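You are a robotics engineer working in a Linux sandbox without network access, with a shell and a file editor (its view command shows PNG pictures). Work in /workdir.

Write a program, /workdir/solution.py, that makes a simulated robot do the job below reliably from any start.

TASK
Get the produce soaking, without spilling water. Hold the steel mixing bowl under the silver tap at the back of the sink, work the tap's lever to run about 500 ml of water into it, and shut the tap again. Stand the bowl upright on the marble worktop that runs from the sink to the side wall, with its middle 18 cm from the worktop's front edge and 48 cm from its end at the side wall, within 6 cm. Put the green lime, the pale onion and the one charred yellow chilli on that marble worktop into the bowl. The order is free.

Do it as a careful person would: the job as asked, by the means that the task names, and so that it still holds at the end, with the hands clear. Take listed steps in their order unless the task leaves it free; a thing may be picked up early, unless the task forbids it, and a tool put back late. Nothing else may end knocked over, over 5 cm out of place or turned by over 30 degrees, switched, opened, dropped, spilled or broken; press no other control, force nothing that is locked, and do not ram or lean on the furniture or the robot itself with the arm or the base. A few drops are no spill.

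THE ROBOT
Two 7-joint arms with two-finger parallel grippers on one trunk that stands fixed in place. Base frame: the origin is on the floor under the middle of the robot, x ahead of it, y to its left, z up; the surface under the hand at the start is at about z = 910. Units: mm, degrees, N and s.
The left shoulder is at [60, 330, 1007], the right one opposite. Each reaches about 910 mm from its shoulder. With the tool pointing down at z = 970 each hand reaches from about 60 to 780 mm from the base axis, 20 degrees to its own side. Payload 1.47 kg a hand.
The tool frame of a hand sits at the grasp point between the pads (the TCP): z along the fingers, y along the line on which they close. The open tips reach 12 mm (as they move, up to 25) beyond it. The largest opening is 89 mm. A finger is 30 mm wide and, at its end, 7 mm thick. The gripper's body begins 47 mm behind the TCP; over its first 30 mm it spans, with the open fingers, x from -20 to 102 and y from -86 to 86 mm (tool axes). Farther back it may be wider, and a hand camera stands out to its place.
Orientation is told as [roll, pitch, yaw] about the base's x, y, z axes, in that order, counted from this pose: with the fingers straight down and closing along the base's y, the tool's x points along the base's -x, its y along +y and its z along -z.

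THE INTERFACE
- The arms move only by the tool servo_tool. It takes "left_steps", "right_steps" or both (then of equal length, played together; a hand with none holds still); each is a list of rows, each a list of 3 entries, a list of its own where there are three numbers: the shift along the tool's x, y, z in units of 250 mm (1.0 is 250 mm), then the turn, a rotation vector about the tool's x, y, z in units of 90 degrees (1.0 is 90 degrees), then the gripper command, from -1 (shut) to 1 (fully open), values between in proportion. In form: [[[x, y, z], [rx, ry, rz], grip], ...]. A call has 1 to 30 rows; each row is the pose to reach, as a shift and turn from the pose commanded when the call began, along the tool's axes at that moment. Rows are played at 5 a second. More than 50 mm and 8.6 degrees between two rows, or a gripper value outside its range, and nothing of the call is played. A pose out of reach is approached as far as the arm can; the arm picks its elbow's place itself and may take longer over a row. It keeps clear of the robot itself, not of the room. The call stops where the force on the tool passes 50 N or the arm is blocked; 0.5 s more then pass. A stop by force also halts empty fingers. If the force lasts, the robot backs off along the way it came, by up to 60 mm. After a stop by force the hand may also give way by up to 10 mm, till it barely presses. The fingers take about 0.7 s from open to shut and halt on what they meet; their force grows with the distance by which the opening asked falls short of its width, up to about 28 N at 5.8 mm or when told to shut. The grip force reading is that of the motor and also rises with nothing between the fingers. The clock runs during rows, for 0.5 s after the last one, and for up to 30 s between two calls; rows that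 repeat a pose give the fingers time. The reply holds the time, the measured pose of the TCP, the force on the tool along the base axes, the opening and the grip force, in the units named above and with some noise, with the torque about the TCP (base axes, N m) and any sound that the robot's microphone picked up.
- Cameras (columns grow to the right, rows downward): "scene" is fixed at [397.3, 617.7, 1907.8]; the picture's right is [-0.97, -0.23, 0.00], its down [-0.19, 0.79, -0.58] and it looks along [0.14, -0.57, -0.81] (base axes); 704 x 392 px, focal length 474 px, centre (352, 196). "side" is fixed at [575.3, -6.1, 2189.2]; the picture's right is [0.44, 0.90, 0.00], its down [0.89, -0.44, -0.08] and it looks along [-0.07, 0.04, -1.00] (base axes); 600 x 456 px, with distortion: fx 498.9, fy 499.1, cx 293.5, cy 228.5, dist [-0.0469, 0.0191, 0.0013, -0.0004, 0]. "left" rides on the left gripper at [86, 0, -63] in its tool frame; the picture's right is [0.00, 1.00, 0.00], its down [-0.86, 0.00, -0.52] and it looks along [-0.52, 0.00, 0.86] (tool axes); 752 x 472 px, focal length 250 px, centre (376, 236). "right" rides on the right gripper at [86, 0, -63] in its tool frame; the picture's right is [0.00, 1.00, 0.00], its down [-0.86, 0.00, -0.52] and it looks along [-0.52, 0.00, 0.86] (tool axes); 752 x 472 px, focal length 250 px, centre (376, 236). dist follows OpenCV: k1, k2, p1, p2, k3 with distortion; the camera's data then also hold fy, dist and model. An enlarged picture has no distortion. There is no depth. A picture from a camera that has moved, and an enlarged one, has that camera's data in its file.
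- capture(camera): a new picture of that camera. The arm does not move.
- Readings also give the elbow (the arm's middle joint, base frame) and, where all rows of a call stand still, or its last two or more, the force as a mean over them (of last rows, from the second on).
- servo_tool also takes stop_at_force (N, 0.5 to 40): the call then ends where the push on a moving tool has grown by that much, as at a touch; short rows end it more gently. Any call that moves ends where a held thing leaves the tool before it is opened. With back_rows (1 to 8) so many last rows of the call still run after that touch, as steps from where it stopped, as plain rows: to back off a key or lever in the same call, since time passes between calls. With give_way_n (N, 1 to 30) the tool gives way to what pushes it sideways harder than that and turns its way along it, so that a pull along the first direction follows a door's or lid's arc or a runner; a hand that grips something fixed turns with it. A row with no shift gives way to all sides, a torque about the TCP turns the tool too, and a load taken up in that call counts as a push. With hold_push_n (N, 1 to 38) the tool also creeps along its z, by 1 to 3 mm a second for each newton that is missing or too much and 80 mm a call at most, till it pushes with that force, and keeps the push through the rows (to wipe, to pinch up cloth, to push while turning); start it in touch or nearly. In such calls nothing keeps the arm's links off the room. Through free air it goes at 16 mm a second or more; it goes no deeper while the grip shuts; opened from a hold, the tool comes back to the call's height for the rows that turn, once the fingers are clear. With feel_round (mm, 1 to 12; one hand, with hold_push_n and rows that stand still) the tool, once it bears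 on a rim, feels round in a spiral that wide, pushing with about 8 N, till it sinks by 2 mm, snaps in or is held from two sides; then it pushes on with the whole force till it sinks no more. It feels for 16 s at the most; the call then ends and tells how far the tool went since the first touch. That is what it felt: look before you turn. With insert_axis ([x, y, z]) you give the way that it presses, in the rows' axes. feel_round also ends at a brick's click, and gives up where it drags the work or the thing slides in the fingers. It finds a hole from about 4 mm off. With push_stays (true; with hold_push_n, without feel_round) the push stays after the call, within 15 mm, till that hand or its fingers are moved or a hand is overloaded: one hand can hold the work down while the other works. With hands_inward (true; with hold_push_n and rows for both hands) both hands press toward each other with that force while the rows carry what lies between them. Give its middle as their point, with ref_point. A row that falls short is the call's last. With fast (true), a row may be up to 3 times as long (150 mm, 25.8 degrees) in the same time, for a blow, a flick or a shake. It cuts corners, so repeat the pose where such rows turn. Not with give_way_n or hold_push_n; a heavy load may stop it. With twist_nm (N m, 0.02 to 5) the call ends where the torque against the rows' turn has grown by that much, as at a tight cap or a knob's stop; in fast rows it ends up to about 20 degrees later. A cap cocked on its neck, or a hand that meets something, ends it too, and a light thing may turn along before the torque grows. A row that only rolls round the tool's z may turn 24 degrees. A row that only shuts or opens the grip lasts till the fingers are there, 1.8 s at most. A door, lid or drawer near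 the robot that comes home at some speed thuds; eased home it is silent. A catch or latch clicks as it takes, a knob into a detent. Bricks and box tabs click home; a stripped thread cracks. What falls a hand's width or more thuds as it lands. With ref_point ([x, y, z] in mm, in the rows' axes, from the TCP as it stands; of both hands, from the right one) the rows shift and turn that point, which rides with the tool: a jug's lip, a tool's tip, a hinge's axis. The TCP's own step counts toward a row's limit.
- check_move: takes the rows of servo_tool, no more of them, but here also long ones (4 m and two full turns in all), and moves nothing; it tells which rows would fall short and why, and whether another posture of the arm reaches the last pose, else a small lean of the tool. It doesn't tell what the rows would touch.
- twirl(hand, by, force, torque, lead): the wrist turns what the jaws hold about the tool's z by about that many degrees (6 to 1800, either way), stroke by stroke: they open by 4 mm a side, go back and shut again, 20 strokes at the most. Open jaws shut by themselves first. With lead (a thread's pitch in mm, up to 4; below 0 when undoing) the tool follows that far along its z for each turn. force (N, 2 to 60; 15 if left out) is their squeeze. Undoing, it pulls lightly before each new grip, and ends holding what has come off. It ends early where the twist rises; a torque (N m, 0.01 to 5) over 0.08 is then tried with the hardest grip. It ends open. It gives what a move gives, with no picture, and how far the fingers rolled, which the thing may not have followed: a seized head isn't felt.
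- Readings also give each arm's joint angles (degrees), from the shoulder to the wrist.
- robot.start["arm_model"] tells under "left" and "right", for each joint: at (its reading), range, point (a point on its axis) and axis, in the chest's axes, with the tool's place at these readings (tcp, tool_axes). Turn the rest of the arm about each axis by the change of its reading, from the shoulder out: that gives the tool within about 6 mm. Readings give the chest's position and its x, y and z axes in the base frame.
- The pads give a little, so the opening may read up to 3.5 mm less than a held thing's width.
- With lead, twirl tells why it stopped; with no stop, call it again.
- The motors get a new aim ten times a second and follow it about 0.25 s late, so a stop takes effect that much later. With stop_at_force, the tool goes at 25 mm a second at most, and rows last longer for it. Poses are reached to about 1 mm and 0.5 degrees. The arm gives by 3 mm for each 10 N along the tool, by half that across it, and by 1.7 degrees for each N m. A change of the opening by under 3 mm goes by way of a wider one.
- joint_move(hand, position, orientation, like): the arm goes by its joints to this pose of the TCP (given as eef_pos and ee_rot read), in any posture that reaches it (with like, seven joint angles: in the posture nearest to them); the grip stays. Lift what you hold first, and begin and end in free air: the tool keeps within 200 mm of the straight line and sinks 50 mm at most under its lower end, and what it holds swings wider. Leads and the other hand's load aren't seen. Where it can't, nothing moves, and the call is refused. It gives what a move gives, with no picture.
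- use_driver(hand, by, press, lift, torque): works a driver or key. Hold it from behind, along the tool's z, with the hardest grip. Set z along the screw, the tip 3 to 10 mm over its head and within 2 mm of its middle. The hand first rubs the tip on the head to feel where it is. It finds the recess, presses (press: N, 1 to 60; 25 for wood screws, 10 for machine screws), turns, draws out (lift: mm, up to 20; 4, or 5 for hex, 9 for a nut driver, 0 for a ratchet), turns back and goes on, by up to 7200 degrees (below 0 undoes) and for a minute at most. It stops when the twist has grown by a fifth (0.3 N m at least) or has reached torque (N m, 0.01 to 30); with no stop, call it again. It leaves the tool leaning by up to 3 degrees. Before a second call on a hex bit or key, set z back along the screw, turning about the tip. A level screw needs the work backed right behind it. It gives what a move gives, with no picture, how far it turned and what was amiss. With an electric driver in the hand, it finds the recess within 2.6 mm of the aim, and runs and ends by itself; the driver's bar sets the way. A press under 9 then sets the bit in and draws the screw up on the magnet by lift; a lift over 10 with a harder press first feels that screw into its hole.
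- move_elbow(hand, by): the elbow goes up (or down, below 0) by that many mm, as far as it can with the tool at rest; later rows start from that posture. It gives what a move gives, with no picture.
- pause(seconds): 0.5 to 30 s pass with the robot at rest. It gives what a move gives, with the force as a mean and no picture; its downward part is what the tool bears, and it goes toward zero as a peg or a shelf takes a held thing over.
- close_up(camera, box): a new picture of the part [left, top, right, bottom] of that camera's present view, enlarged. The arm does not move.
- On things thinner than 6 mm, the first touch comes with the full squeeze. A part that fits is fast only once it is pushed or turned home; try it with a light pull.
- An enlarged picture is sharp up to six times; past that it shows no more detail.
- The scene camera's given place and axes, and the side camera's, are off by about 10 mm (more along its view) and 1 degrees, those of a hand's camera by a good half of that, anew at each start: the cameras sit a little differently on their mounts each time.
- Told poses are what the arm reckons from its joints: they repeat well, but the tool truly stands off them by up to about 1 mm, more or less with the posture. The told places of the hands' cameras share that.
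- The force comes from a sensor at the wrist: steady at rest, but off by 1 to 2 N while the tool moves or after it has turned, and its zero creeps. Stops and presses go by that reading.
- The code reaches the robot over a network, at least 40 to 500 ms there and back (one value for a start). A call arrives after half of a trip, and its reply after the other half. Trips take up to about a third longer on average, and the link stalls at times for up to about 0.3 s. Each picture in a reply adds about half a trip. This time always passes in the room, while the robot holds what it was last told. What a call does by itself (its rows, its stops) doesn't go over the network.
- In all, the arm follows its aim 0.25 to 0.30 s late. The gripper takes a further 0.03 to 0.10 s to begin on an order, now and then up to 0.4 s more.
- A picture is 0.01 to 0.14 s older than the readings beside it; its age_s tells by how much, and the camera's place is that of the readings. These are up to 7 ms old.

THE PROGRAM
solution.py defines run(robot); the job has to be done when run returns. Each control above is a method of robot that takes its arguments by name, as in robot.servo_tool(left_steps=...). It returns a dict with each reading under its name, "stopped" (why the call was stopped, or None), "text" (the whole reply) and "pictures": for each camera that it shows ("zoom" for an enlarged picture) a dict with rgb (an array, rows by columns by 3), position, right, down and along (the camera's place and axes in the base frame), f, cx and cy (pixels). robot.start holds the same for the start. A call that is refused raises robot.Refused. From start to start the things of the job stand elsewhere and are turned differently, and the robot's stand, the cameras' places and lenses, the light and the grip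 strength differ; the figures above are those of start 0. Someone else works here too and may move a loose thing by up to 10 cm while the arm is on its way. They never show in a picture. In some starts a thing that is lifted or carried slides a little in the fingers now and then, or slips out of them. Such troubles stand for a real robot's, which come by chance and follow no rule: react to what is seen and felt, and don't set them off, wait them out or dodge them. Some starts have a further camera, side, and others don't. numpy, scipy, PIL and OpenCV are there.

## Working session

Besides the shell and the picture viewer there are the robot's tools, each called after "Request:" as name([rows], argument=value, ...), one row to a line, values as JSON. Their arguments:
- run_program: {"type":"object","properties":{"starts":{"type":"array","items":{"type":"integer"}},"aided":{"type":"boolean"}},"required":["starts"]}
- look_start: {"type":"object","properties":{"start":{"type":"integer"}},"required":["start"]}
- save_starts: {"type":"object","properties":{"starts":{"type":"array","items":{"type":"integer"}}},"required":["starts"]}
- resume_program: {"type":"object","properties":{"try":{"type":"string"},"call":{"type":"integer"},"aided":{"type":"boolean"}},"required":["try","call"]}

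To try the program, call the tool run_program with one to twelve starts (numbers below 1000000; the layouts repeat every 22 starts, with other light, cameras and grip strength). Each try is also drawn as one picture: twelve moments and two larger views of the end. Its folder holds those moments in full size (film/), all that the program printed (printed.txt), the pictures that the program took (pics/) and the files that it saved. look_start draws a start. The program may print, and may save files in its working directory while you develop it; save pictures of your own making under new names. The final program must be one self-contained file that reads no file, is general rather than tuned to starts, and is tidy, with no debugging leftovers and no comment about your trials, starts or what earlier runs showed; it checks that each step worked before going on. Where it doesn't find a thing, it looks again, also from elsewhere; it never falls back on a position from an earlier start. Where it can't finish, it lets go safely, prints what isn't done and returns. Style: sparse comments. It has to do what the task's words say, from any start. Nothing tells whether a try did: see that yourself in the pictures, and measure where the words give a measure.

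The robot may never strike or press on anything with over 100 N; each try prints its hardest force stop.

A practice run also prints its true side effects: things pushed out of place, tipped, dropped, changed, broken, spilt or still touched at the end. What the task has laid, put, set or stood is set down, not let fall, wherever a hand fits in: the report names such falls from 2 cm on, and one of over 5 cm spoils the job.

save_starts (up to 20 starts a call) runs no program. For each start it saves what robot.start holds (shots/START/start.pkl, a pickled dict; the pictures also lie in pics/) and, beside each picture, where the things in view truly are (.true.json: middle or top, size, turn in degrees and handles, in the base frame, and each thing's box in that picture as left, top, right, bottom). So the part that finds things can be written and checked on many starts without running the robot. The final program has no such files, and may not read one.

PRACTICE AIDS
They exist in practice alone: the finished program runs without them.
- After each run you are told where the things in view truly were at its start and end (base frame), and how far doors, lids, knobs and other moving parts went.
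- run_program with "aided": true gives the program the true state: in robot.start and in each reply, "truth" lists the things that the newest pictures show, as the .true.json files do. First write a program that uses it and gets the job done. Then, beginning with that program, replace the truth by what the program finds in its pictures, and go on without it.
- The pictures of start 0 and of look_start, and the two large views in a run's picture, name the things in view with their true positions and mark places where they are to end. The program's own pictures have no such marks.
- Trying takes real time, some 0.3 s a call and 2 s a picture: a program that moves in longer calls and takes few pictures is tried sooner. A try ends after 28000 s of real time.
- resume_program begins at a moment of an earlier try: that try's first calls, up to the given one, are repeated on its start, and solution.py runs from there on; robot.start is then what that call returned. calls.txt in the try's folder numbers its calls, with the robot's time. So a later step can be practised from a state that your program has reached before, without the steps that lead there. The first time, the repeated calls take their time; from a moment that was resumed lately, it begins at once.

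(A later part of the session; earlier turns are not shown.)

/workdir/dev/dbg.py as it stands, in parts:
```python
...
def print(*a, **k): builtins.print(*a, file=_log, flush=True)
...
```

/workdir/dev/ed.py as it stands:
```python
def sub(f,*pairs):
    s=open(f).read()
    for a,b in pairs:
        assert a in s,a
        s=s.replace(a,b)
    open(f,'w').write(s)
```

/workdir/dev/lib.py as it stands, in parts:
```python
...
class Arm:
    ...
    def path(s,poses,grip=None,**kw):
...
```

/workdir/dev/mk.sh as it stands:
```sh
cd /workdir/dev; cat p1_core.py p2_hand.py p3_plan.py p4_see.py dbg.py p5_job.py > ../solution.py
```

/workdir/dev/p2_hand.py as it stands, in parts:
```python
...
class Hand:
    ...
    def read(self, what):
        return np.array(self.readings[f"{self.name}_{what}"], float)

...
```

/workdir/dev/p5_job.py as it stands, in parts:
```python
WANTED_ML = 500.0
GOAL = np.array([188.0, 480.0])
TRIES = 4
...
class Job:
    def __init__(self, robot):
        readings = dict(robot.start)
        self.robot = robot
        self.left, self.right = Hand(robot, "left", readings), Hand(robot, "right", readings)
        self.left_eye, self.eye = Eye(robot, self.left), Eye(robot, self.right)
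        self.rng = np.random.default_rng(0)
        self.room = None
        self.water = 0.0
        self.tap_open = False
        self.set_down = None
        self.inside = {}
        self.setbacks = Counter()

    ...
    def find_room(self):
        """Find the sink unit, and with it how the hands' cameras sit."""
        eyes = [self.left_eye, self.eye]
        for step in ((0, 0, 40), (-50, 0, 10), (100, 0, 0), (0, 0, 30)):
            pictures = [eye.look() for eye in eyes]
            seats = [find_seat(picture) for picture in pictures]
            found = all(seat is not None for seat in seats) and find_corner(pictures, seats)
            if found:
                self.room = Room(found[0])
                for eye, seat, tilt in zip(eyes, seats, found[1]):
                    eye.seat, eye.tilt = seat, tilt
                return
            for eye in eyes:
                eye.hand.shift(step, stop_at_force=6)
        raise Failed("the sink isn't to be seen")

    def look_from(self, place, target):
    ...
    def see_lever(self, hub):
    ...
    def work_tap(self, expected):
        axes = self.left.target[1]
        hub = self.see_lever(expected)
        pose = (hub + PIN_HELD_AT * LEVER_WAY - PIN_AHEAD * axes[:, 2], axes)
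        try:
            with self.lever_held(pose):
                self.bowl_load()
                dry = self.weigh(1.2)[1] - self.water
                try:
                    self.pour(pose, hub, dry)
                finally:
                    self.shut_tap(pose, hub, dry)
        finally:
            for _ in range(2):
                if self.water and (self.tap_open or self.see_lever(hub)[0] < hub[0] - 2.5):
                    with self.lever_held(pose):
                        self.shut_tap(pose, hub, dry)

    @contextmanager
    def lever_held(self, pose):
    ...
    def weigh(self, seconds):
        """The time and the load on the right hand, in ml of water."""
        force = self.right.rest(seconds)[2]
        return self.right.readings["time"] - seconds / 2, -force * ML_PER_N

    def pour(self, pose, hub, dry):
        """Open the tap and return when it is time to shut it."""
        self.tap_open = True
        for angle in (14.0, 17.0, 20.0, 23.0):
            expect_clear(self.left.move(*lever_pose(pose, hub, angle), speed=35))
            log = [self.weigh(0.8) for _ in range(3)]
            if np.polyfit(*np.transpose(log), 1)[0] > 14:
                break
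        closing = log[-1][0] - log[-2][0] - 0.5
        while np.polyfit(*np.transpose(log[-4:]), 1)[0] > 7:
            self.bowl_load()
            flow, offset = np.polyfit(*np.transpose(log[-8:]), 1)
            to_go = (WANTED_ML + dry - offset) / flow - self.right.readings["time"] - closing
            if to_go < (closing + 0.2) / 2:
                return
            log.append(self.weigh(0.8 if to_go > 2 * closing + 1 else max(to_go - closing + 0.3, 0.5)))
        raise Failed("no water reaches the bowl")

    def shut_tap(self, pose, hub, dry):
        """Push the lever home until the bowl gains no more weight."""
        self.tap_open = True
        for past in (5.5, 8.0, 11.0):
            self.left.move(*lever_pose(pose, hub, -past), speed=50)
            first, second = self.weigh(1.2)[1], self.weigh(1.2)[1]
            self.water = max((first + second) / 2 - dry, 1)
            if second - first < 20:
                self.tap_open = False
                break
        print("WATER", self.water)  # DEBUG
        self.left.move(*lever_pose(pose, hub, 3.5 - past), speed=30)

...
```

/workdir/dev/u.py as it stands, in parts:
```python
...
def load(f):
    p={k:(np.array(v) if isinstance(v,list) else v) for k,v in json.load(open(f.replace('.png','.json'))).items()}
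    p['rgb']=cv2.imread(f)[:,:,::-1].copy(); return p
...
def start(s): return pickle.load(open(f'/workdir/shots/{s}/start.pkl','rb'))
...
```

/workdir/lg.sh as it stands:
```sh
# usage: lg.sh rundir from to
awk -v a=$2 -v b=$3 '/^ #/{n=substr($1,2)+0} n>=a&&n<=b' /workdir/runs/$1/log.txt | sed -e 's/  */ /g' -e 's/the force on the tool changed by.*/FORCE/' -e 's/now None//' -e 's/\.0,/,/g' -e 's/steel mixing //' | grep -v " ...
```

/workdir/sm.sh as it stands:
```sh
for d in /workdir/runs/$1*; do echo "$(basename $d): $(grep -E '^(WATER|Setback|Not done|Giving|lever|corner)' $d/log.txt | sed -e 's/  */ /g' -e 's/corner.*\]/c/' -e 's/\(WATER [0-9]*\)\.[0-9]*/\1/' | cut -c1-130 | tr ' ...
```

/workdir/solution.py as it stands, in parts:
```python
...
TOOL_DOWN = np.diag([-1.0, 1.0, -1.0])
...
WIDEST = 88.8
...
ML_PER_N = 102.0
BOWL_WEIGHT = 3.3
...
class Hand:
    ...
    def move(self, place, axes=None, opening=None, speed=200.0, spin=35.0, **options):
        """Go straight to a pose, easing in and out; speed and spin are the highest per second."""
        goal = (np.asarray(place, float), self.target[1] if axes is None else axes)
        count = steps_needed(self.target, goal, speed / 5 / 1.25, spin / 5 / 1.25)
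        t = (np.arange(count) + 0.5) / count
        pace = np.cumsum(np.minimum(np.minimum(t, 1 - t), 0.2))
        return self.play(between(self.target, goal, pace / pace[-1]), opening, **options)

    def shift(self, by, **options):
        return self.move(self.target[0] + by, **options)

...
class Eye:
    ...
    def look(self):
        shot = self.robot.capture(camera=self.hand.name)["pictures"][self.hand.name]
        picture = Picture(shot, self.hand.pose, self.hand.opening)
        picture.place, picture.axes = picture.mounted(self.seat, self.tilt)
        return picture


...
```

```bash
cd /workdir; cat dev/ed.py; ls shots | tr '\n' ' '; ls runs | tr '\n' ' '; python3 - <<'E'
import pickle,glob,numpy as np
for s in sorted(int(x.split('/')[1]) for x in glob.glob('shots/*/start.pkl')):
    d=pickle.load(open(f'shots/{s}/start.pkl','rb'))
    print(s,d['left_eef_pos'],d['left_ee_rot'],d['right_eef_pos'],d['right_ee_rot'])
E
bash sm.sh 017; head -20 runs/017*44*/log.txt | cut -c1-220
```

```text
def sub(f,*pairs):
    s=open(f).read()
    for a,b in pairs:
        assert a in s,a
        s=s.replace(a,b)
    open(f,'w').write(s)
0 1 10 11 12 13 14 15 16 17 18 19 2 20 21 22 23 24 25 26 27 28 29 3 30 31 32 33 34 35 36 37 38 39 4 5 6 7 8 9 003_start0 004_start0 005_start0 006_start0 007_start1 008_start0 009_start0 010_start0 011_start0 012_start0 013_start0 013_start1 014_start1 014_start13 014_start14 014_start9 015_start10 015_start11 015_start12 015_start15 015_start16 015_start2 015_start3 015_start4 015_start5 015_start6 015_start7 015_start8 016_start17 016_start18 016_start19 016_start20 016_start21 016_start22 016_start27 016_start37 017_start41 017_start44 017_start47 017_start49 0 [313.1, 67.0, 1269.7] [0.0, 0.0, 0.0] [340.6, -193.7, 1269.8] [-0.1, 0.1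, -0.1]
1 [460.1, 46.3, 1259.8] [0.0, -0.1, 0.0] [254.8, -194.9, 1299.2] [0.0, 0.0, -0.1]
2 [374.4, 115.4, 1226.0] [0.0, 0.0, 0.0] [327.6, -214.2, 1274.3] [0.0, 0.1, 0.0]
3 [307.8, 90.7, 1290.0] [0.0, 0.0, 0.0] [267.6, -176.6, 1327.4] [0.0, 0.0, 0.0]
4 [376.6, 105.5, 1226.4] [0.0, -0.1, -0.1] [353.1, -169.7, 1265.1] [0.0, 0.0, -0.1]
5 [380.1, 93.2, 1226.1] [0.0, 0.0, 0.0] [263.8, -182.0, 1292.8] [-0.1, 0.1, 0.0]
6 [382.4, 86.9, 1225.8] [0.1, 0.0, 0.0] [328.9, -212.0, 1281.0] [0.1, 0.0, 0.1]
7 [459.1, 60.2, 1225.9] [0.1, 0.0, 0.1] [228.0, -224.9, 1319.9] [0.0, 0.0, 0.1]
8 [461.9, 26.6, 1226.2] [0.0, 0.0, 0.0] [252.2, -197.3, 1305.3] [-0.1, 0.0, 0.0]
9 [311.2, 74.2, 1264.4] [0.0, 0.0, -0.1] [278.6, -158.3, 1320.6] [0.0, 0.0, 0.0]
10 [389.3, 43.7, 1284.0] [0.0, 0.0, 0.0] [290.8, -262.1, 1305.1] [0.0, -0.1, -0.1]
11 [312.5, 73.1, 1246.7] [0.2, 0.1, 0.0] [294.0, -127.6, 1272.6] [0.0, 0.0, 0.0]
12 [376.0, 107.9, 1225.6] [0.0, 0.1, 0.0] [293.0, -129.7, 1277.7] [0.0, 0.0, 0.0]
13 [383.4, 79.7, 1225.8] [0.0, 0.0, 0.0] [297.2, -255.4, 1253.8] [0.0, 0.0, -0.1]
14 [309.8, 81.7, 1268.7] [0.1, 0.1, 0.0] [256.1, -191.3, 1313.6] [0.0, 0.0, 0.3]
15 [381.3, 85.0, 1226.1] [-0.1, 0.0, 0.1] [335.8, -202.9, 1225.1] [-0.1, 0.1, -0.1]
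16 [379.6, 95.1, 1226.0] [0.0, 0.0, 0.0] [285.1, -146.2, 1300.6] [-0.1, 0.2, 0.0]
17 [302.0, 107.2, 1266.7] [0.3, 0.0, -0.2] [320.4, -224.7, 1255.3] [0.0, 0.1, 0.0]
18 [387.5, 56.4, 1225.9] [0.0, 0.0, 0.0] [300.1, -252.0, 1275.8] [-0.1, 0.0, 0.0]
19 [383.7, 78.4, 1225.8] [0.0, 0.0, -0.1] [349.4, -177.7, 1226.1] [0.0, 0.0, 0.0]
20 [298.2, 117.3, 1307.5] [0.0, 0.0, 0.0] [293.4, -129.0, 1297.1] [0.0, 0.0, -0.1]
21 [372.0, 122.9, 1226.2] [0.0, 0.0, 0.0] [286.3, -143.2, 1293.5] [0.0, 0.0, 0.0]
22 [382.9, 81.7, 1225.2] [0.2, 0.2, -0.3] [266.7, -178.3, 1294.7] [0.0, 0.0, 0.0]
23 [391.3, 14.6, 1283.0] [0.0, -0.1, 0.0] [304.1, -245.9, 1271.8] [0.1, 0.0, 0.1]
24 [315.2, 58.1, 1225.9] [0.0, 0.0, 0.0] [272.1, -169.1, 1290.5] [0.0, 0.0, 0.0]
25 [315.3, 55.5, 1225.8] [0.0, 0.0, -0.1] [283.3, -149.6, 1297.3] [0.0, 0.1, 0.0]
26 [380.5, 90.8, 1226.5] [-0.1, 0.0, -0.1] [316.0, -231.0, 1256.1] [0.0, 0.1, 0.0]
27 [460.2, 48.1, 1226.5] [-0.1, 0.0, -0.1] [325.7, -217.2, 1266.6] [-0.1, 0.1, 0.2]
28 [310.7, 77.5, 1270.6] [0.0, 0.0, -0.1] [271.4, -169.8, 1305.0] [0.2, 0.0, -0.1]
29 [314.6, 59.6, 1246.5] [0.0, -0.1, 0.0] [306.2, -243.3, 1259.2] [0.1, 0.0, 0.0]
30 [387.7, 52.5, 1255.5] [0.0, 0.0, 0.0] [266.8, -177.8, 1315.3] [0.0, -0.1, 0.0]
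31 [370.2, 127.6, 1226.1] [0.0, 0.0, 0.0] [278.5, -158.6, 1295.1] [0.0, 0.0, -0.1]
32 [310.8, 77.9, 1287.5] [-0.1, 0.0, 0.0] [320.3, -225.4, 1226.2] [0.0, 0.0, 0.1]
33 [372.2, 122.1, 1225.9] [0.0, 0.0, 0.0] [323.1, -221.1, 1283.9] [0.0, 0.0, 0.0]
34 [294.8, 125.5, 1297.5] [0.0, 0.0, -0.1] [274.5, -165.0, 1300.8] [0.0, -0.1, -0.1]
35 [318.5, 34.0, 1225.6] [0.0, 0.1, 0.0] [266.4, -178.5, 1313.7] [0.0, 0.0, -0.1]
36 [389.1, 37.7, 1297.1] [0.0, 0.0, -0.1] [319.7, -225.5, 1225.8] [0.0, 0.1, 0.0]
37 [377.4, 104.0, 1226.3] [0.0, -0.1, 0.0] [336.0, -201.1, 1226.2] [0.0, -0.1, 0.0]
38 [299.4, 114.2, 1282.8] [0.1, 0.2, -0.1] [337.7, -199.1, 1250.7] [0.0, 0.1, -0.1]
39 [381.4, 89.6, 1226.5] [0.0, -0.1, 0.0] [274.4, -165.7, 1324.4] [0.0, 0.0, 0.0]
017_start41: c 0.68;lever [ 1.8 -0.2 0. ] 0.99;WATER 520;lever [-0.5 -0.5 0. ] 0.99;lever [-0.5 -0.2 0. ] 0.98;
017_start44: c 0.54;lever [-0.2 -0.2 0. ] 0.99;WATER 526;lever [ 0.2 -1.5 0. ] 0.94;lever [ 0. -1.2 0. ] 0.94;
017_start47: c 0.7;Setback: the bowl isn't where it was;lever [0.5 1.2 0. ] 0.87;WATER 503;lever [-0.2 -0.2 0. ] 0.9;lever [-0.2 -0.2 0. ] 0.9;
017_start49: c 0.69;lever [-0.2 0.8 0. ] 0.99;WATER 537;lever [0. 0.2 0. ] 0.99;lever [0. 0.5 0. ] 0.99;
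 #1 capture left
 #2 capture right
seat [ 79.5  -8.7 -57.5] 0.61
seat [ 89.    2.1 -58.6] 0.6
corner [ 269.9 -570.2    0.4   -0.7    0.    -0.    -0.5   -0.6] 0.54
 #3 joint l t6.0 p [ 430  526 1205] F [-4.7, -0.8, -0.8] T [0.14, -0.63, -0.11] o 88.7 0.1 q [-26 -35  -2 123   1  57  -3] dq 1
 #4 servo l t7.5 p [ 383  481 1228] F [-5.1, -0.7, -1.3] T [0.15, -0.73, -0.13] o 88.7 0.0 q [-26 -46   1 126   0  65   0]
view [0. 1. 0.] 99 [ -2.8 -55.3   8.9 123.9  10.1  69.3  -6.4]
 #5 joint r t10.2 p [ 420 -106 1223] F [0.0, -0.3, 0.2] T [0.04, 0.01, 0.03] o 88.7 0.0 q [ 73 -26 -23 104 -27  82 -85] dq 0
 #6 joint r t12.9 p [ 464 -208 1229] F [0.1, 0.2, 0.0] T [-0.03, 0.01, -0.03] o 88.7 0.1 q [ -5 -40  16 125  10  52  -3] dq 0
 #7 servo r t14.7 p [ 358 -248 1276] F [0.2, 0.1, -0.2] T [-0.01, 0.01, -0.02] o 88.7 0.1 q [ -2 -55   8 124   9  69  -6]
 #8 capture right
circles 20.0 [ 468.9 -144.2] 0.35
circles 122.5 [539.9 -66.2] 0.68
round lime 922.0 [484.3 -80.6  28.8] 0.0
round onion 922.0 [548.5 -39.4 -18.8] 0.01
chilli [ 354.2 -306.4] -81 1362 1094
round lime 910.0 [ 682.7 -414.4   79.6] 0.98
round onion 910.0 [ 703.7 -302.7   15.7] 0.87
view [0. 0. 0.] 78 [ -6.6 -22.    3.8 103.3   3.3  56.1  -2.6]
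```

```bash
cd /workdir; ls runs/017_start44 runs/017_start44/pics | head -40; cat runs/017_start44/t001.json | cut -c1-600; python3 - <<'E'
import cv2,glob,numpy as np
f=sorted(glob.glob('runs/017_start44/pics/*.png'))[:6]
print(f)
ims=[cv2.imread(x) for x in f if 'left' in x or 'right' in x][:2]
cv2.imwrite('tmp/s44.png',np.hstack(ims))
E
```

```text
runs/017_start44:
calls.txt
film
film.png
log.txt
pics
printed.txt
solution.py
t000.json
t001.json
t002.json
t008.json
t010.json
t013.json
t015.json
t025.json
t044.json
t045.json
t055.json
t057.json
t060.json
t062.json
t069.json
t076.json
t079.json
t081.json
t088.json
t095.json
t098.json
t100.json
t107.json
t114.json

runs/017_start44/pics:
000_left.json
000_left.png
000_right.json
000_right.png
000_scene.json
000_scene.png
{"truth": null, "left_eef_pos": [310.8, 75.6, 1255.7], "left_ee_rot": [0.0, 0.0, -0.1], "left_opening": 88.7, "right_eef_pos": [419.7, -264.8, 1225.8], "right_ee_rot": [-0.1, -0.1, -0.2], "right_opening": 88.7}
['runs/017_start44/pics/000_left.png', 'runs/017_start44/pics/000_right.png', 'runs/017_start44/pics/000_scene.png', 'runs/017_start44/pics/000_side.png', 'runs/017_start44/pics/001_left.png', 'runs/017_start44/pics/002_right.png']
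```

View /workdir/tmp/s44.png

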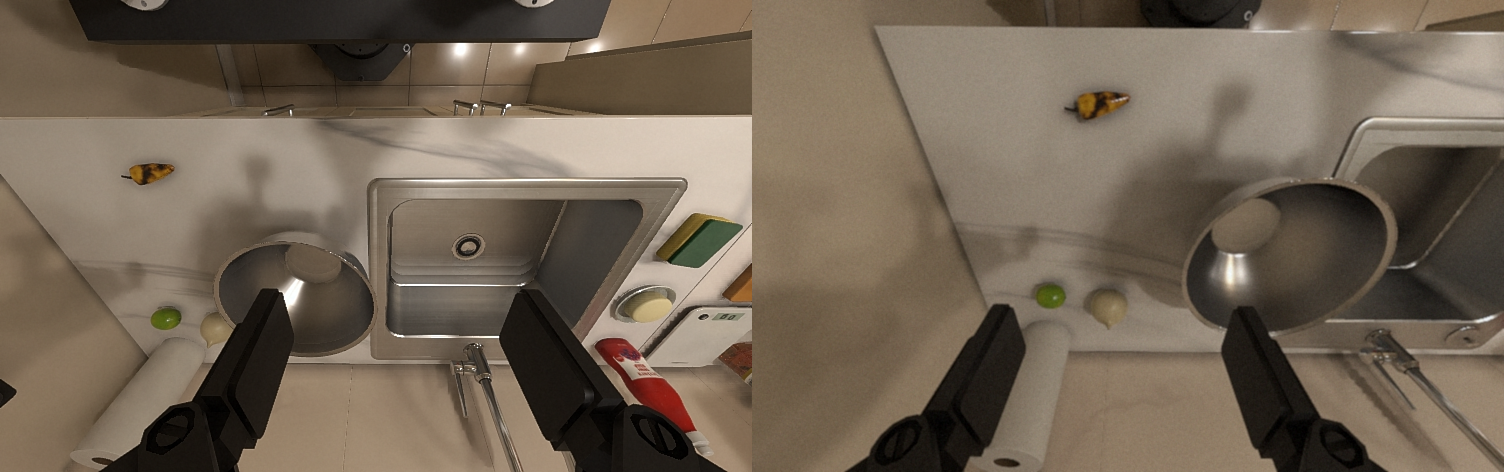

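```bash
cd /workdir; bash lg.sh 017_start49 27 46 170; for r in 014 015 016 017; do bash sm.sh $r | grep -o "^[0-9_a-z]*:\|WATER [0-9]*" | tr '\n' ' '; done
```

```text
 #27 servo l t68.9 p [ 872 203 1047] F [0.17, 0.2, 0.28] T [0.11, 0.16, 0.02] o 11.2 27.3 q [ 36 53 -44 60 14 31 22]
 #28 pause r t70.9 p [602 139 934] F [-0.26, 0.17, -3.2] T [-0.36, 0.09, -0.02] o 14.9 26.3 q [ 17 38 28 82 -6 41 -118]
 #29 servo l t72.6 p [ 855 204 1045] F [10.8, 1, 0.0] T [0.11, -0.31, -0.03] o 11.2 28.3 q [ 40 48 -44 71 15 24 20]
 #30 pause r t74.2 p [602 139 934] F [-0.34, 0.14, -3.91] T [-0.46, 0.12, -0.03] o 14.9 26.6 q [ 18 38 28 81 -6 41 -118]
 #31 pause r t75.9 p [602 139 934] F [-0.31, 0.23, -4.35] T [-0.57, 0.15, -0.03] o 14.9 26.5 q [ 17 38 28 82 -6 41 -118]
 #32 pause r t77.6 p [602 139 934] F [-0.16, 0.39, -5.05] T [-0.61, 0.19, -0.02] o 14.9 26.0 q [ 17 38 28 81 -6 41 -118]
 #33 pause r t79.2 p [602 139 933] F [-0.09, 0.3, -5.56] T [-0.67, 0.21, -0.01] o 14.9 26.8 q [ 18 38 28 81 -6 42 -118]
 #34 pause r t80.8 p [602 139 933] F [-0.14, 0.38, -6.17] T [-0.7, 0.24, -0.01] o 14.9 26.8 q [ 18 38 28 81 -6 42 -118]
 #35 pause r t82.5 p [602 139 933] F [-0.18, 0.27, -6.78] T [-0.79, 0.28, -0.03] o 15.2 27.1 q [ 18 39 28 81 -6 42 -118]
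 #36 pause r t84.7 p [601 139 932] F [-0.2, 0.12, -7.54] T [-0.84, 0.3, -0.01] o 17.7 25.2 q [ 18 39 28 81 -6 42 -118]
 #37 servo l t86.3 p [ 872 203 1047] F [-22.8, 3.1, 0.8] T [-0.29, 0.25, 0.08] o 11.2 28.1 q [ 35 54 -44 58 14 33 22]
 #38 pause r t88.3 p [601 139 933] F [-0.11, 0.46, -8.48] T [-0.94, 0.31, -0.02] o 17.7 25.7 q [ 18 39 28 81 -6 42 -118]
 #39 pause r t90.4 p [601 139 933] F [-0.16, 0.51, -8.45] T [-0.96, 0.3, -0.03] o 17.7 25.4 q [ 18 39 28 81 -6 42 -118]
WATER 537.03
 #40 servo l t91.7 p [ 872 203 1047] F [-7.4, 1.4, 0.9] T [-0.11, 0.31, 0.01] o 11.2 27.6 q [ 36 53 -44 58 14 32 22]
 #41 servo l t93.6 p [ 873 203 1047] F [0.15, -0.02, 0.14] T [0.01, 0.03, 0.02] o 35.6 0.1 q [ 36 53 -44 59 14 32 22]
 #42 servo l t95.7 p [ 830 192 1082] F [0.6, -0.1, 0.0] T [0.02, 0.06, 0.02] o 35.6 0.0 q [ 46 43 -49 73 11 29 23]
 #43 capture left
lever [0. 0.2 0. ] 0.99
 #44 capture left
lever [0. 0.5 0. ] 0.99
 #45 joint l t101.9 p [ 656 102 1235] F [0.4, -0.1, -0.3] T [-0.02, 0.03, -0.02] o 35.6 0.2 q [ 32 5 -14 85 11 49 7] dq 0
 #46 joint l t104.2 p [ 435 478 1207] F [0.4, 0.1, 0.3] T [-0.01, 0.06, 0.0] o 35.6 0.1 q [-24 -38 3 125 0 58 3] dq 0
014_start1: 014_start13: 014_start14: 014_start9: 015_start10: WATER 494 015_start11: WATER 521 015_start12: WATER 499 015_start15: WATER 499 015_start16: WATER 490 015_start2: WATER 503 015_start3: WATER 529 015_start4: WATER 523 015_start5: WATER 525 015_start6: WATER 502 015_start7: WATER 483 015_start8: WATER 547 016_start17: WATER 507 016_start18: WATER 570 016_start19: WATER 501 016_start20: WATER 541 016_start21: WATER 484 016_start22: WATER 478 016_start27: WATER 487 016_start37: WATER 511 017_start41: WATER 520 017_start44: WATER 526 017_start47: WATER 503 017_start49: WATER 537 grep: /workdir/runs/014_start1/log.txt: No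 such file or directory
grep: /workdir/runs/014_start13/log.txt: No such file or directory
grep: /workdir/runs/014_start14/log.txt: No such file or directory
grep: /workdir/runs/014_start9/log.txt: No such file or directory
```

```bash
cd /workdir; cat > tmp/lead.py <<'E'
import re,glob,numpy as np,sys
rows=[]
for d in sorted(sum([glob.glob(f'runs/{r}*') for r in sys.argv[1:]],[])):
    L=open(d+'/log.txt').read().split('\n')
    w=[i for i,l in enumerate(L) if l.startswith('WATER')]
    if not w: continue
    ev=[]
    for l in L[:w[0]]:
        m=re.match(r' #\d+ (\w+) (\w) t([\d.]+) .* F \[(.*?)\]',l)
        if m: ev.append((m[1],float(m[3]),float(m[4].split(',')[2])))
    k=len(ev)-3
    assert ev[k][0]=='servo'
    j=k-1
    while ev[j][0]=='pause': j-=1
    P=ev[j+1:k]; dry=-ev[j-1][2]*102
    trip=np.median(np.diff([p[1] for p in P[:4]]))-0.8
    t=np.array([p[1] for p in P]); dur=np.r_[0.8,np.diff(t)-trip]
    fl,off=np.polyfit(t-dur/2,[-p[2]*102-dry for p in P],1)
    fin=-(ev[-1][2]+ev[-2][2])/2*102-dry
    lead=(fin-(fl*t[-1]+off))/fl
    print(d[5:],'dry',round(dry),'n',len(P),'trip %.2f flow %.1f lead %.2f fin %.0f  shutdur %.1f'%(trip,fl,lead,fin,ev[k][1]-t[-1]))
    rows.append((trip,lead,fl,fin))
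r=np.array(rows); print(np.polyfit(r[:,0],r[:,1],1), (r[:,1]-r[:,0]).mean(), (r[:,1]-r[:,0]).std(), r[:,3].mean(), r[:,3].std())
E
python3 tmp/lead.py 015 016 017
```

```text
015_start10 dry 329 n 10 trip 0.70 flow 31.5 lead 0.97 fin 496  shutdur 1.6
015_start11 dry 392 n 7 trip 0.50 flow 38.3 lead 1.94 fin 460  shutdur 1.4
015_start12 dry 330 n 11 trip 0.80 flow 28.5 lead 1.45 fin 500  shutdur 1.6
015_start15 dry 338 n 11 trip 0.60 flow 31.3 lead 1.61 fin 498  shutdur 1.5
015_start16 dry 342 n 12 trip 0.80 flow 28.2 lead 1.53 fin 500  shutdur 1.6
015_start2 dry 318 n 11 trip 0.60 flow 32.4 lead 1.29 fin 501  shutdur 1.5
015_start3 dry 349 n 12 trip 0.60 flow 29.9 lead 1.82 fin 531  shutdur 1.5
015_start4 dry 349 n 12 trip 0.60 flow 29.7 lead 1.70 fin 521  shutdur 1.5
015_start5 dry 263 n 9 trip 0.90 flow 30.2 lead 2.24 fin 533  shutdur 1.8
015_start6 dry 323 n 15 trip 0.50 flow 26.5 lead 1.15 fin 500  shutdur 1.4
015_start7 dry 342 n 12 trip 0.60 flow 28.9 lead 1.16 fin 483  shutdur 1.5
015_start8 dry 325 n 12 trip 0.70 flow 26.1 lead 2.63 fin 545  shutdur 1.6
016_start17 dry 757 n 2 trip 1.90 flow 4.5 lead -4.22 fin 50  shutdur 1.0
016_start18 dry 350 n 11 trip 0.80 flow 27.8 lead 3.26 fin 574  shutdur 1.5
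016_start19 dry 318 n 14 trip 0.50 flow 23.6 lead 1.32 fin 501  shutdur 1.4
016_start20 dry 777 n 2 trip 1.90 flow 5.7 lead -6.07 fin 82  shutdur 0.9
016_start21 dry 312 n 10 trip 0.60 flow 31.4 lead 0.70 fin 484  shutdur 1.5
016_start22 dry 335 n 13 trip 0.60 flow 26.9 lead 0.60 fin 480  shutdur 1.5
016_start27 dry 325 n 9 trip 0.80 flow 30.5 lead 0.76 fin 488  shutdur 1.5
016_start37 dry 342 n 10 trip 0.60 flow 31.5 lead 1.19 fin 511  shutdur 1.4
017_start41 dry 351 n 8 trip 0.70 flow 37.6 lead 1.52 fin 521  shutdur 1.6
017_start44 dry 329 n 7 trip 0.80 flow 36.1 lead 1.62 fin 527  shutdur 1.6
017_start47 dry 345 n 8 trip 0.70 flow 35.8 lead 1.10 fin 503  shutdur 1.5
017_start49 dry 326 n 7 trip 0.90 flow 36.5 lead 2.10 fin 537  shutdur 1.6
[-4.69353018  4.63011917] 0.19391023618052547 2.2703706716492875 471.89875 124.76099044147372
```

```bash
cd /workdir; cat > tmp/e1.py <<'E'
import sys; sys.path.insert(0,'dev')
from ed import sub
sub('dev/p5_job.py',
("""        for step in ((0, 0, 40), (-50, 0, 10), (100, 0, 0), (0, 0, 30)):
            pictures = [eye.look() for eye in eyes]
""","""        for place in (None, (290, 130, 1280), (350, 120, 1250), (260, 150, 1300)):
            for eye, side in zip(eyes, (1, -1)) if place else ():
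                eye.hand.move(np.multiply(place, (1, side, 1)), TOOL_DOWN, WIDEST, stop_at_force=6)
            pictures = [eye.look() for eye in eyes]
"""),
("""                return
            for eye in eyes:
                eye.hand.shift(step, stop_at_force=6)
""","""                return
"""),
("""        self.water = 0.0
""","""        self.water = 0.0
        self.tare = BOWL_WEIGHT * ML_PER_N
"""),
("""                dry = self.weigh(1.2)[1] - self.water
                try:
                    self.pour(pose, hub, dry)
                finally:
                    self.shut_tap(pose, hub, dry)
        finally:
            for _ in range(2):
                if self.water and (self.tap_open or self.see_lever(hub)[0] < hub[0] - 2.5):
                    with self.lever_held(pose):
                        self.shut_tap(pose, hub, dry)
""","""                self.tare = self.weigh(1.2)[1] - self.water
                try:
                    self.pour(pose, hub)
                finally:
                    self.shut_tap(pose, hub)
        finally:
            for _ in range(2):
                if not self.tap_open and self.see_lever(hub)[0] > hub[0] - 2.5:
                    break
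                with self.lever_held(pose):
                    self.shut_tap(pose, hub)
"""),
("def pour(self, pose, hub, dry):","def pour(self, pose, hub):"),
("def shut_tap(self, pose, hub, dry):","def shut_tap(self, pose, hub):"),
("""        closing = log[-1][0] - log[-2][0] - 0.5
""","""        delay = log[-1][0] - log[-2][0] - 0.8
"""),
("""            to_go = (WANTED_ML + dry - offset) / flow - self.right.readings["time"] - closing
            if to_go < (closing + 0.2) / 2:
                return
            log.append(self.weigh(0.8 if to_go > 2 * closing + 1 else max(to_go - closing + 0.3, 0.5)))
""","""            to_go = (WANTED_ML + self.tare - offset) / flow - self.right.readings["time"] - delay - SHUTTING_TIME
            if to_go < (delay + 0.5) / 2:
                return
            log.append(self.weigh(0.8 if to_go > 2 * delay + 1.6 else max(to_go - delay, 0.5)))
"""),
("self.water = max((first + second) / 2 - dry, 1)","self.water = max((first + second) / 2 - self.tare, 0)"),
("""GOAL = np.array""","""SHUTTING_TIME = 0.75
GOAL = np.array"""),
)
E
python3 tmp/e1.py && bash dev/mk.sh && python3 -c "import ast;ast.parse(open('solution.py').read())"
```

```text
(no output)
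```

Request:
run_program(starts=[45,46,48,50,51,52,53,54,55])

```text
start 45: the program ran to its end; ended at 243 s after 113 calls; force stops 0; side effects: none; picture: runs/018_start45/film.png
truly, at the start (base frame, mm): steel mixing bowl middle [573.0, -246.0, 972.0], turned -92.0 degrees; sink unit worktop top [685.0, -320.0, 910.0], turned -90.0 degrees; roasted chilli middle [534.0, -562.0, 920.0], turned 76.0 degrees; lime middle [699.0, -491.0, 934.0]; onion middle [886.0, -274.0, 949.0], turned 88.0 degrees
truly, at the end (base frame, mm): steel mixing bowl middle [556.0, -149.0, 972.0], turned -56.0 degrees; sink unit worktop top [685.0, -320.0, 910.0], turned -90.0 degrees; roasted chilli middle [538.0, -180.0, 927.0], turned 76.0 degrees; lime middle [594.0, -136.0, 938.0]; onion middle [545.0, -123.0, 954.0], turned 57.0 degrees; sponge middle [580.0, 600.0, 926.0]
truly, parts that move: tap lever turns from 0 (shut) to 40 (open) degrees: 0 at the start, 0 to 14.6 on the way, -0 at the end; tap spout turns from 0 (shut) to 60 (open) degrees: 0 at the start, 0 to 0 on the way, 0 at the end

start 46: the program ran to its end; ended at 265 s after 112 calls; force stops 0; side effects: none; picture: runs/018_start46/film.png
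truly, at the start (base frame, mm): steel mixing bowl middle [592.0, -130.0, 972.0], turned -90.0 degrees; sink unit worktop top [685.0, -319.0, 910.0], turned -90.0 degrees; roasted chilli middle [461.0, -337.0, 920.0], turned -17.0 degrees; lime middle [821.0, -212.0, 934.0]; onion middle [793.0, -332.0, 949.0], turned 94.0 degrees
truly, at the end (base frame, mm): steel mixing bowl middle [551.0, -138.0, 972.0], turned -59.0 degrees; sink unit worktop top [685.0, -319.0, 910.0], turned -90.0 degrees; roasted chilli middle [519.0, -132.0, 926.0], turned 17.0 degrees; lime middle [572.0, -100.0, 939.0]; onion middle [538.0, -172.0, 955.0], turned 174.0 degrees
truly, parts that move: tap lever turns from 0 (shut) to 40 (open) degrees: 0 at the start, 0 to 16.8 on the way, 0 at the end; tap spout turns from 0 (shut) to 60 (open) degrees: 0 at the start, 0 to 0 on the way, 0 at the end; sink unit cupboard door turns from 0 (shut) to 94 (open) degrees: 0 at the start, 0 to 0 on the way, 0 at the end

start 48: the program ran to its end; ended at 267 s after 119 calls; force stops 0; side effects: none; picture: runs/018_start48/film.png
truly, at the start (base frame, mm): steel mixing bowl middle [473.0, -79.0, 972.0], turned -4.0 degrees; sink unit worktop top [635.0, -270.0, 910.0], turned -90.0 degrees; roasted chilli middle [421.0, -403.0, 920.0], turned 12.0 degrees; lime middle [746.0, -192.0, 934.0]; onion middle [717.0, -373.0, 949.0], turned -144.0 degrees
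truly, at the end (base frame, mm): steel mixing bowl middle [503.0, -90.0, 972.0], turned -12.0 degrees; sink unit worktop top [635.0, -270.0, 910.0], turned -90.0 degrees; roasted chilli middle [490.0, -124.0, 927.0], turned 61.0 degrees; lime middle [460.0, -93.0, 938.0]; onion middle [537.0, -101.0, 955.0], turned -13.0 degrees; sponge middle [530.0, 650.0, 926.0]; tap spout middle [797.0, 318.0, 1182.0], turned to 0.0 degrees (shut 0.0, open 60.0)
truly, parts that move: tap spout turns from 0 (shut) to 60 (open) degrees: 0 at the start, 0 to 0 on the way, 0 at the end; tap lever turns from 0 (shut) to 40 (open) degrees: 0 at the start, 0 to 14.1 on the way, -0 at the end; sink unit cupboard door turns from 0 (shut) to 94 (open) degrees: 0 at the start, 0 to 0 on the way, 0 at the end

start 50: the program ran to its end; ended at 237 s after 116 calls; force stops 0; side effects: none; picture: runs/018_start50/film.png
truly, at the start (base frame, mm): steel mixing bowl middle [474.0, -80.0, 972.0], turned -90.0 degrees; sink unit worktop top [635.0, -270.0, 910.0], turned -90.0 degrees; roasted chilli middle [542.0, -433.0, 920.0], turned 45.0 degrees; lime middle [431.0, -433.0, 934.0]; onion middle [643.0, -391.0, 949.0], turned -12.0 degrees
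truly, at the end (base frame, mm): steel mixing bowl middle [503.0, -89.0, 972.0], turned -96.0 degrees; sink unit worktop top [635.0, -270.0, 910.0], turned -90.0 degrees; roasted chilli middle [512.0, -59.0, 926.0], turned -85.0 degrees; lime middle [475.0, -110.0, 938.0]; onion middle [536.0, -109.0, 955.0], turned 94.0 degrees; sponge middle [530.0, 650.0, 926.0]; tap spout middle [797.0, 318.0, 1182.0], turned to 0.0 degrees (shut 0.0, open 60.0)
truly, parts that move: tap spout turns from 0 (shut) to 60 (open) degrees: 0 at the start, 0 to 0 on the way, 0 at the end; tap lever turns from 0 (shut) to 40 (open) degrees: 0 at the start, 0 to 15 on the way, 0 at the end; sink unit cupboard door turns from 0 (shut) to 94 (open) degrees: 0 at the start, 0 to 0 on the way, 0 at the end

start 51: the program ran to its end; ended at 244 s after 112 calls; force stops 0; side effects: none; picture: runs/018_start51/film.png
truly, at the start (base frame, mm): steel mixing bowl middle [531.0, -212.0, 972.0], turned -9.0 degrees; sink unit worktop top [635.0, -320.0, 910.0], turned -90.0 degrees; roasted chilli middle [486.0, -532.0, 920.0], turned 79.0 degrees; lime middle [642.0, -534.0, 934.0]; onion middle [847.0, -400.0, 949.0], turned -64.0 degrees
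truly, at the end (base frame, mm): steel mixing bowl middle [503.0, -141.0, 972.0], turned -5.0 degrees; sink unit worktop top [635.0, -320.0, 910.0], turned -90.0 degrees; roasted chilli middle [510.0, -174.0, 926.0], turned 76.0 degrees; lime middle [462.0, -128.0, 939.0]; onion middle [522.0, -111.0, 954.0], turned -156.0 degrees; sponge middle [530.0, 600.0, 926.0]
truly, parts that move: tap spout turns from 0 (shut) to 60 (open) degrees: 0 at the start, 0 to 0 on the way, 0 at the end; tap lever turns from 0 (shut) to 40 (open) degrees: 0 at the start, 0 to 14.5 on the way, -0 at the end

start 52: the program ran to its end; ended at 335 s after 163 calls; force stops 0; side effects: none; picture: runs/018_start52/film.png
truly, at the start (base frame, mm): steel mixing bowl middle [696.0, -155.0, 972.0], turned -13.0 degrees; sink unit worktop top [635.0, -320.0, 910.0], turned -90.0 degrees; roasted chilli middle [366.0, -554.0, 920.0], turned 135.0 degrees; lime middle [447.0, -361.0, 934.0]; onion middle [646.0, -461.0, 949.0], turned 125.0 degrees
truly, at the end (base frame, mm): steel mixing bowl middle [509.0, -147.0, 972.0], turned -13.0 degrees; sink unit worktop top [635.0, -320.0, 910.0], turned -90.0 degrees; roasted chilli middle [507.0, -183.0, 927.0], turned 90.0 degrees; lime middle [469.0, -153.0, 938.0]; onion middle [543.0, -135.0, 953.0], turned -86.0 degrees; sponge middle [530.0, 600.0, 926.0]
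truly, parts that move: tap spout turns from 0 (shut) to 60 (open) degrees: 0 at the start, 0 to 0 on the way, 0 at the end; tap lever turns from 0 (shut) to 40 (open) degrees: 0 at the start, 0 to 14.8 on the way, -0 at the end; sink unit cupboard door turns from 0 (shut) to 94 (open) degrees: 0 at the start, 0 to 0 on the way, 0 at the end

start 53: the program ran to its end; ended at 243 s after 113 calls; force stops 0; side effects: none; picture: runs/018_start53/film.png
truly, at the start (base frame, mm): steel mixing bowl middle [731.0, -92.0, 972.0], turned -5.0 degrees; sink unit worktop top [685.0, -220.0, 910.0], turned -90.0 degrees; roasted chilli middle [692.0, -291.0, 920.0], turned 111.0 degrees; lime middle [486.0, -279.0, 934.0]; onion middle [579.0, -356.0, 949.0], turned 100.0 degrees
truly, at the end (base frame, mm): steel mixing bowl middle [551.0, -41.0, 972.0], turned 15.0 degrees; sink unit worktop top [685.0, -220.0, 910.0], turned -90.0 degrees; lime middle [518.0, -38.0, 938.0]; onion middle [591.0, -36.0, 956.0], turned -69.0 degrees; sponge middle [580.0, 700.0, 926.0]
truly, parts that move: tap spout turns from 0 (shut) to 60 (open) degrees: 0 at the start, 0 to 0 on the way, 0 at the end; tap lever turns from 0 (shut) to 40 (open) degrees: 0 at the start, 0 to 15.1 on the way, -0 at the end

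start 54: the program ran to its end; ended at 243 s after 114 calls; force stops 0; side effects: none; picture: runs/018_start54/film.png
truly, at the start (base frame, mm): steel mixing bowl middle [443.0, -113.0, 972.0], turned -71.0 degrees; sink unit worktop top [635.0, -270.0, 910.0], turned -90.0 degrees; roasted chilli middle [520.0, -510.0, 920.0], turned -61.0 degrees; lime middle [713.0, -385.0, 934.0]; onion middle [655.0, -495.0, 949.0], turned 61.0 degrees; tap spout middle [797.0, 318.0, 1182.0], turned to 0.0 degrees (shut 0.0, open 60.0)
truly, at the end (base frame, mm): steel mixing bowl middle [505.0, -103.0, 972.0], turned -49.0 degrees; sink unit worktop top [635.0, -270.0, 910.0], turned -90.0 degrees; roasted chilli middle [510.0, -130.0, 923.0], turned -29.0 degrees; lime middle [539.0, -105.0, 938.0]; onion middle [483.0, -74.0, 955.0], turned -35.0 degrees; tap spout middle [797.0, 318.0, 1182.0], turned to 0.0 degrees (shut 0.0, open 60.0)
truly, parts that move: tap spout turns from 0 (shut) to 60 (open) degrees: 0 at the start, 0 to 0 on the way, 0 at the end; tap lever turns from 0 (shut) to 40 (open) degrees: 0 at the start, 0 to 15.1 on the way, -0 at the end

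start 55: the program ran to its end; ended at 244 s after 113 calls; force stops 0; side effects: none; picture: runs/018_start55/film.png
truly, at the start (base frame, mm): steel mixing bowl middle [531.0, -80.0, 972.0], turned -90.0 degrees; sink unit worktop top [635.0, -270.0, 910.0], turned -90.0 degrees; roasted chilli middle [354.0, -338.0, 920.0], turned 100.0 degrees; lime middle [568.0, -327.0, 934.0]; onion middle [797.0, -150.0, 949.0], turned 135.0 degrees
truly, at the end (base frame, mm): steel mixing bowl middle [508.0, -92.0, 972.0], turned -72.0 degrees; sink unit worktop top [635.0, -270.0, 910.0], turned -90.0 degrees; roasted chilli middle [471.0, -108.0, 930.0], turned -147.0 degrees; lime middle [547.0, -73.0, 939.0]; onion middle [525.0, -127.0, 956.0], turned -135.0 degrees; sponge middle [530.0, 650.0, 926.0]; tap spout middle [797.0, 318.0, 1182.0], turned to 0.0 degrees (shut 0.0, open 60.0)
truly, parts that move: tap spout turns from 0 (shut) to 60 (open) degrees: 0 at the start, 0 to 0 on the way, 0 at the end; tap lever turns from 0 (shut) to 40 (open) degrees: 0 at the start, 0 to 14.2 on the way, 0 at the end; sink unit cupboard door turns from 0 (shut) to 94 (open) degrees: 0 at the start, 0 to 0 on the way, 0 at the end
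```

```bash
cd /workdir; bash sm.sh 018; tail -12 runs/018_start53/log.txt | cut -c1-200
```

```text
018_start45: c 0.76;lever [ 1.8 -1. 0. ] 0.86;WATER 494;lever [ 0. -0.5 0. ] 0.81;
018_start46: c 0.74;lever [ 2.2 -2. 0. ] 0.98;WATER 529;lever [0.5 0.5 0. ] 0.97;
018_start48: c 0.67;lever [-0.8 0.2 0. ] 0.91;WATER 481;lever [-0.5 0. 0. ] 0.92;
018_start50: c 0.7;lever [ 1.8 -1.5 0. ] 0.89;WATER 457;lever [ 0. -0.2 0. ] 0.89;
018_start51: c 0.72;lever [0.5 0.8 0. ] 0.9;WATER 524;lever [ 0. -0.5 0. ] 0.88;
018_start52: c 0.71;Setback: the bowl isn't where it was;lever [ 0.8 -0.8 0. ] 0.92;WATER 484;lever [-0.5 0.5 0. ] 0.94;
018_start53: c 0.65;lever [0.2 1.8 0. ] 0.92;WATER 520;lever [-0.2 0.2 0. ] 0.93;
018_start54: c 0.7;lever [-0.2 1.2 0. ] 0.91;WATER 504;lever [-0.2 -0.2 0. ] 0.9;
018_start55: c 0.74;lever [-0.2 0. 0. ] 0.92;WATER 552;lever [-0.2 0.8 0. ] 0.96;
 #108 servo r t234.8 p [553 -78 948] F [-0.4, 1.5, 1.8] T [-0.04, 0.01, -0.02] o 30.4 23.7 q [ 23  21   6  92  -5  72 -58]
 #109 servo r t235.9 p [553 -79 948] F [-0.34, 0.04, 0.48] T [0.0, -0.02, -0.01] o 44.1 0.0 q [ 22  21   6  93  -4  72 -58]
 #110 servo r t239.2 p [ 553  -79 1107] F [-0.1, 0.2, -0.3] T [-0.03, -0.01, 0.0] o 44.1 0.0 q [ 23  22   7  64  -4  98 -59]
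view [0. 1. 0.] 52 [ 12.  -34.9   5.9 115.1  -2.   58.4   4. ]
 #111 joint r t241.8 p [ 483 -173 1245] F [0.5, -0.4, -0.3] T [0.05, 0.02, 0.05] o 44.1 0.1 q [ 10 -31   9 118  -2  52   7] dq 1
 #112 servo r t242.8 p [ 459 -199 1276] F [1.0, 0.0, -0.7] T [0.0, 0.05, 0.02] o 44.1 0.0 q [ 11 -35   6 115  -1  58   4]
 #113 capture right
circles 122.5 [552.6 -41.2] 0.71
round lime 922.0 [517.7 -38.    6.4] 0.95
round onion 922.0 [597.3 -32.6  15.3] 0.67
round lime 910.0 [ 380.9 -490.6   28.8] 0.0
round onion 910.0 [ 961.3 -521.5 -158.6] 0.06
```

View /workdir/runs/018_start53/film.png

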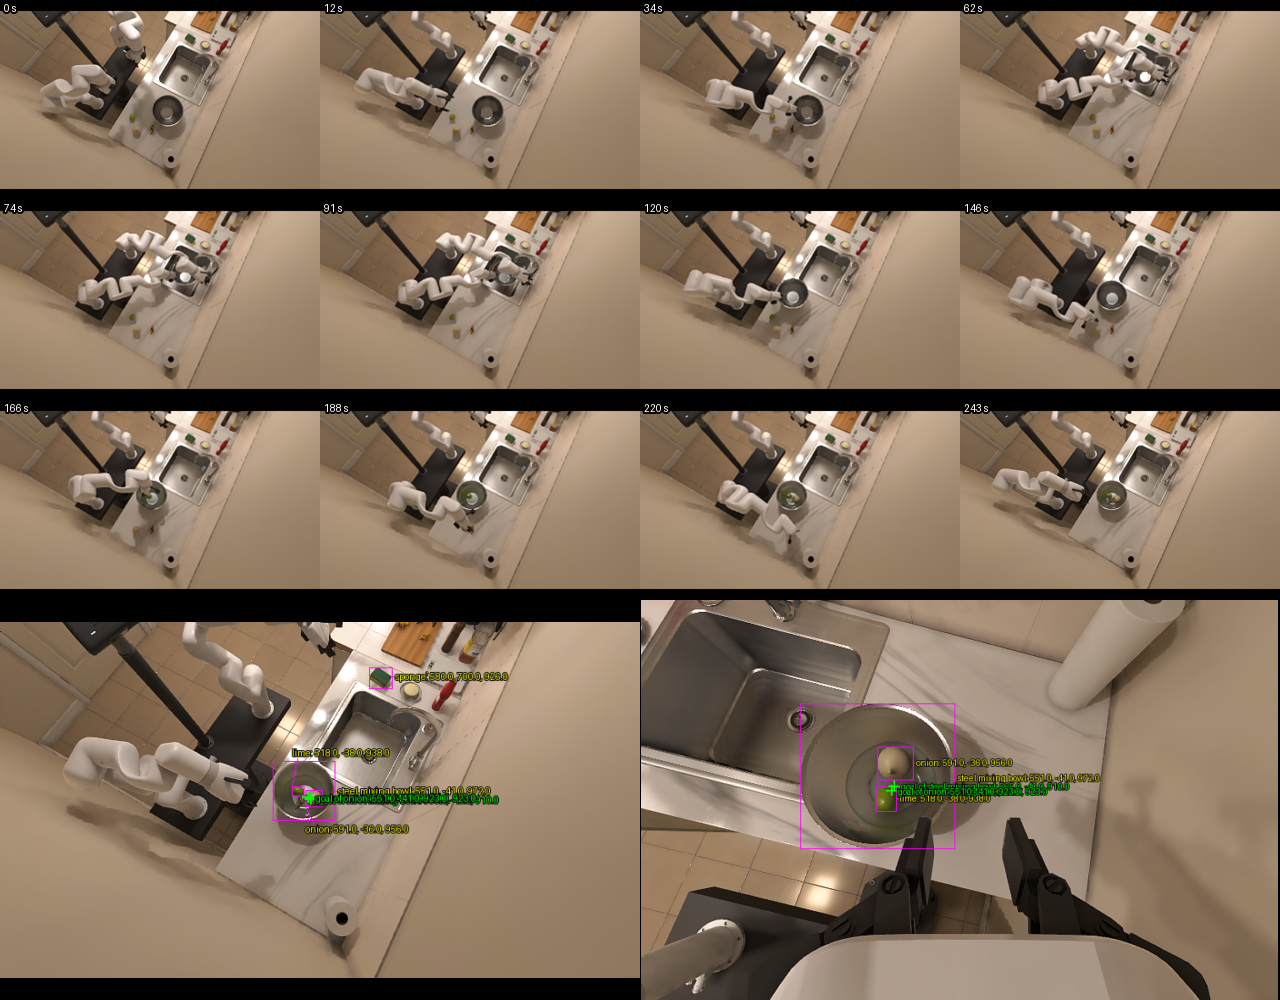

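```bash
cd /workdir; cat > tmp/last.py <<'E'
import cv2,glob,numpy as np,sys,json,re
ims=[]
for d in sorted(sum([glob.glob(f'runs/{r}*') for r in sys.argv[1:]],[])):
    f=sorted(glob.glob(d+'/pics/*_right.png'))[-1]
    im=cv2.imread(f); j=json.load(open(f[:-4]+'.json'))
    im=cv2.resize(im[60:360,130:430],(420,420),interpolation=cv2.INTER_CUBIC)
    cv2.putText(im,d[5:],(5,20),0,0.6,(0,255,255),2); ims.append(im)
while len(ims)%4 and len(ims)>4: ims.append(ims[0]*0)
cv2.imwrite('tmp/last.png',np.vstack([np.hstack(ims[i:i+4]) for i in range(0,len(ims),4)]))
E
python3 tmp/last.py 018; cat tmp/w.py
```

```text
exec(open('/workdir/dev/ds.py').read())
import re,io,contextlib,warnings; warnings.simplefilter('ignore')
def calib(d):
    L=open(d+'/log.txt').read(); f=lambda s:np.array(s.split(),float)
    if 'seat' in L:
        c=f(re.findall(r'corner \[(.*)\]',L)[-1]); return f(re.findall(r'seat \[(.*)\]',L)[-1]),c[5:],c[:2]
    n=int(d.split('start')[1]); p=startpic(n,'right'); return in_tool(p.place,p.tool)[0]+SH[n,'right'],CO[n][1][1],CO[n][0]
def waterpic(d):
    L=open(d+'/log.txt').read()
    if 'WATER' not in L: return
    k=int(re.findall(r' #(\d+)',L[:L.rindex('WATER')])[-1]); W=float(re.findall(r'WATER (\S+)',L)[-1]); seat,tilt,c=calib(d)
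    f,t=[x for x in runfiles(d) if int(x[1][-8:-5])>k and 'right' in x[0]][0]; p=runpic(f,t); p.place,p.axes=p.mounted(seat,tilt)
    with contextlib.redirect_stdout(io.StringIO()): b=find_bowl(p,Room(c))
    return (p,b,W) if b is not None else None
if __name__=='__main__':
  ims=[]
  for d in sorted(glob.glob('/workdir/runs/01[67]*'))[:12]:
    r=waterpic(d)
    if not r: continue
    p,b,W=r; ims.append(label(cv2.remap(bgr(p),p.project(level_grid(b-110,(220,220),TOP+45,.5)).astype(np.float32),None,cv2.INTER_CUBIC),d[-7:]+' %d'%W))
  mont(ims,4,'tmp/m.png')
```

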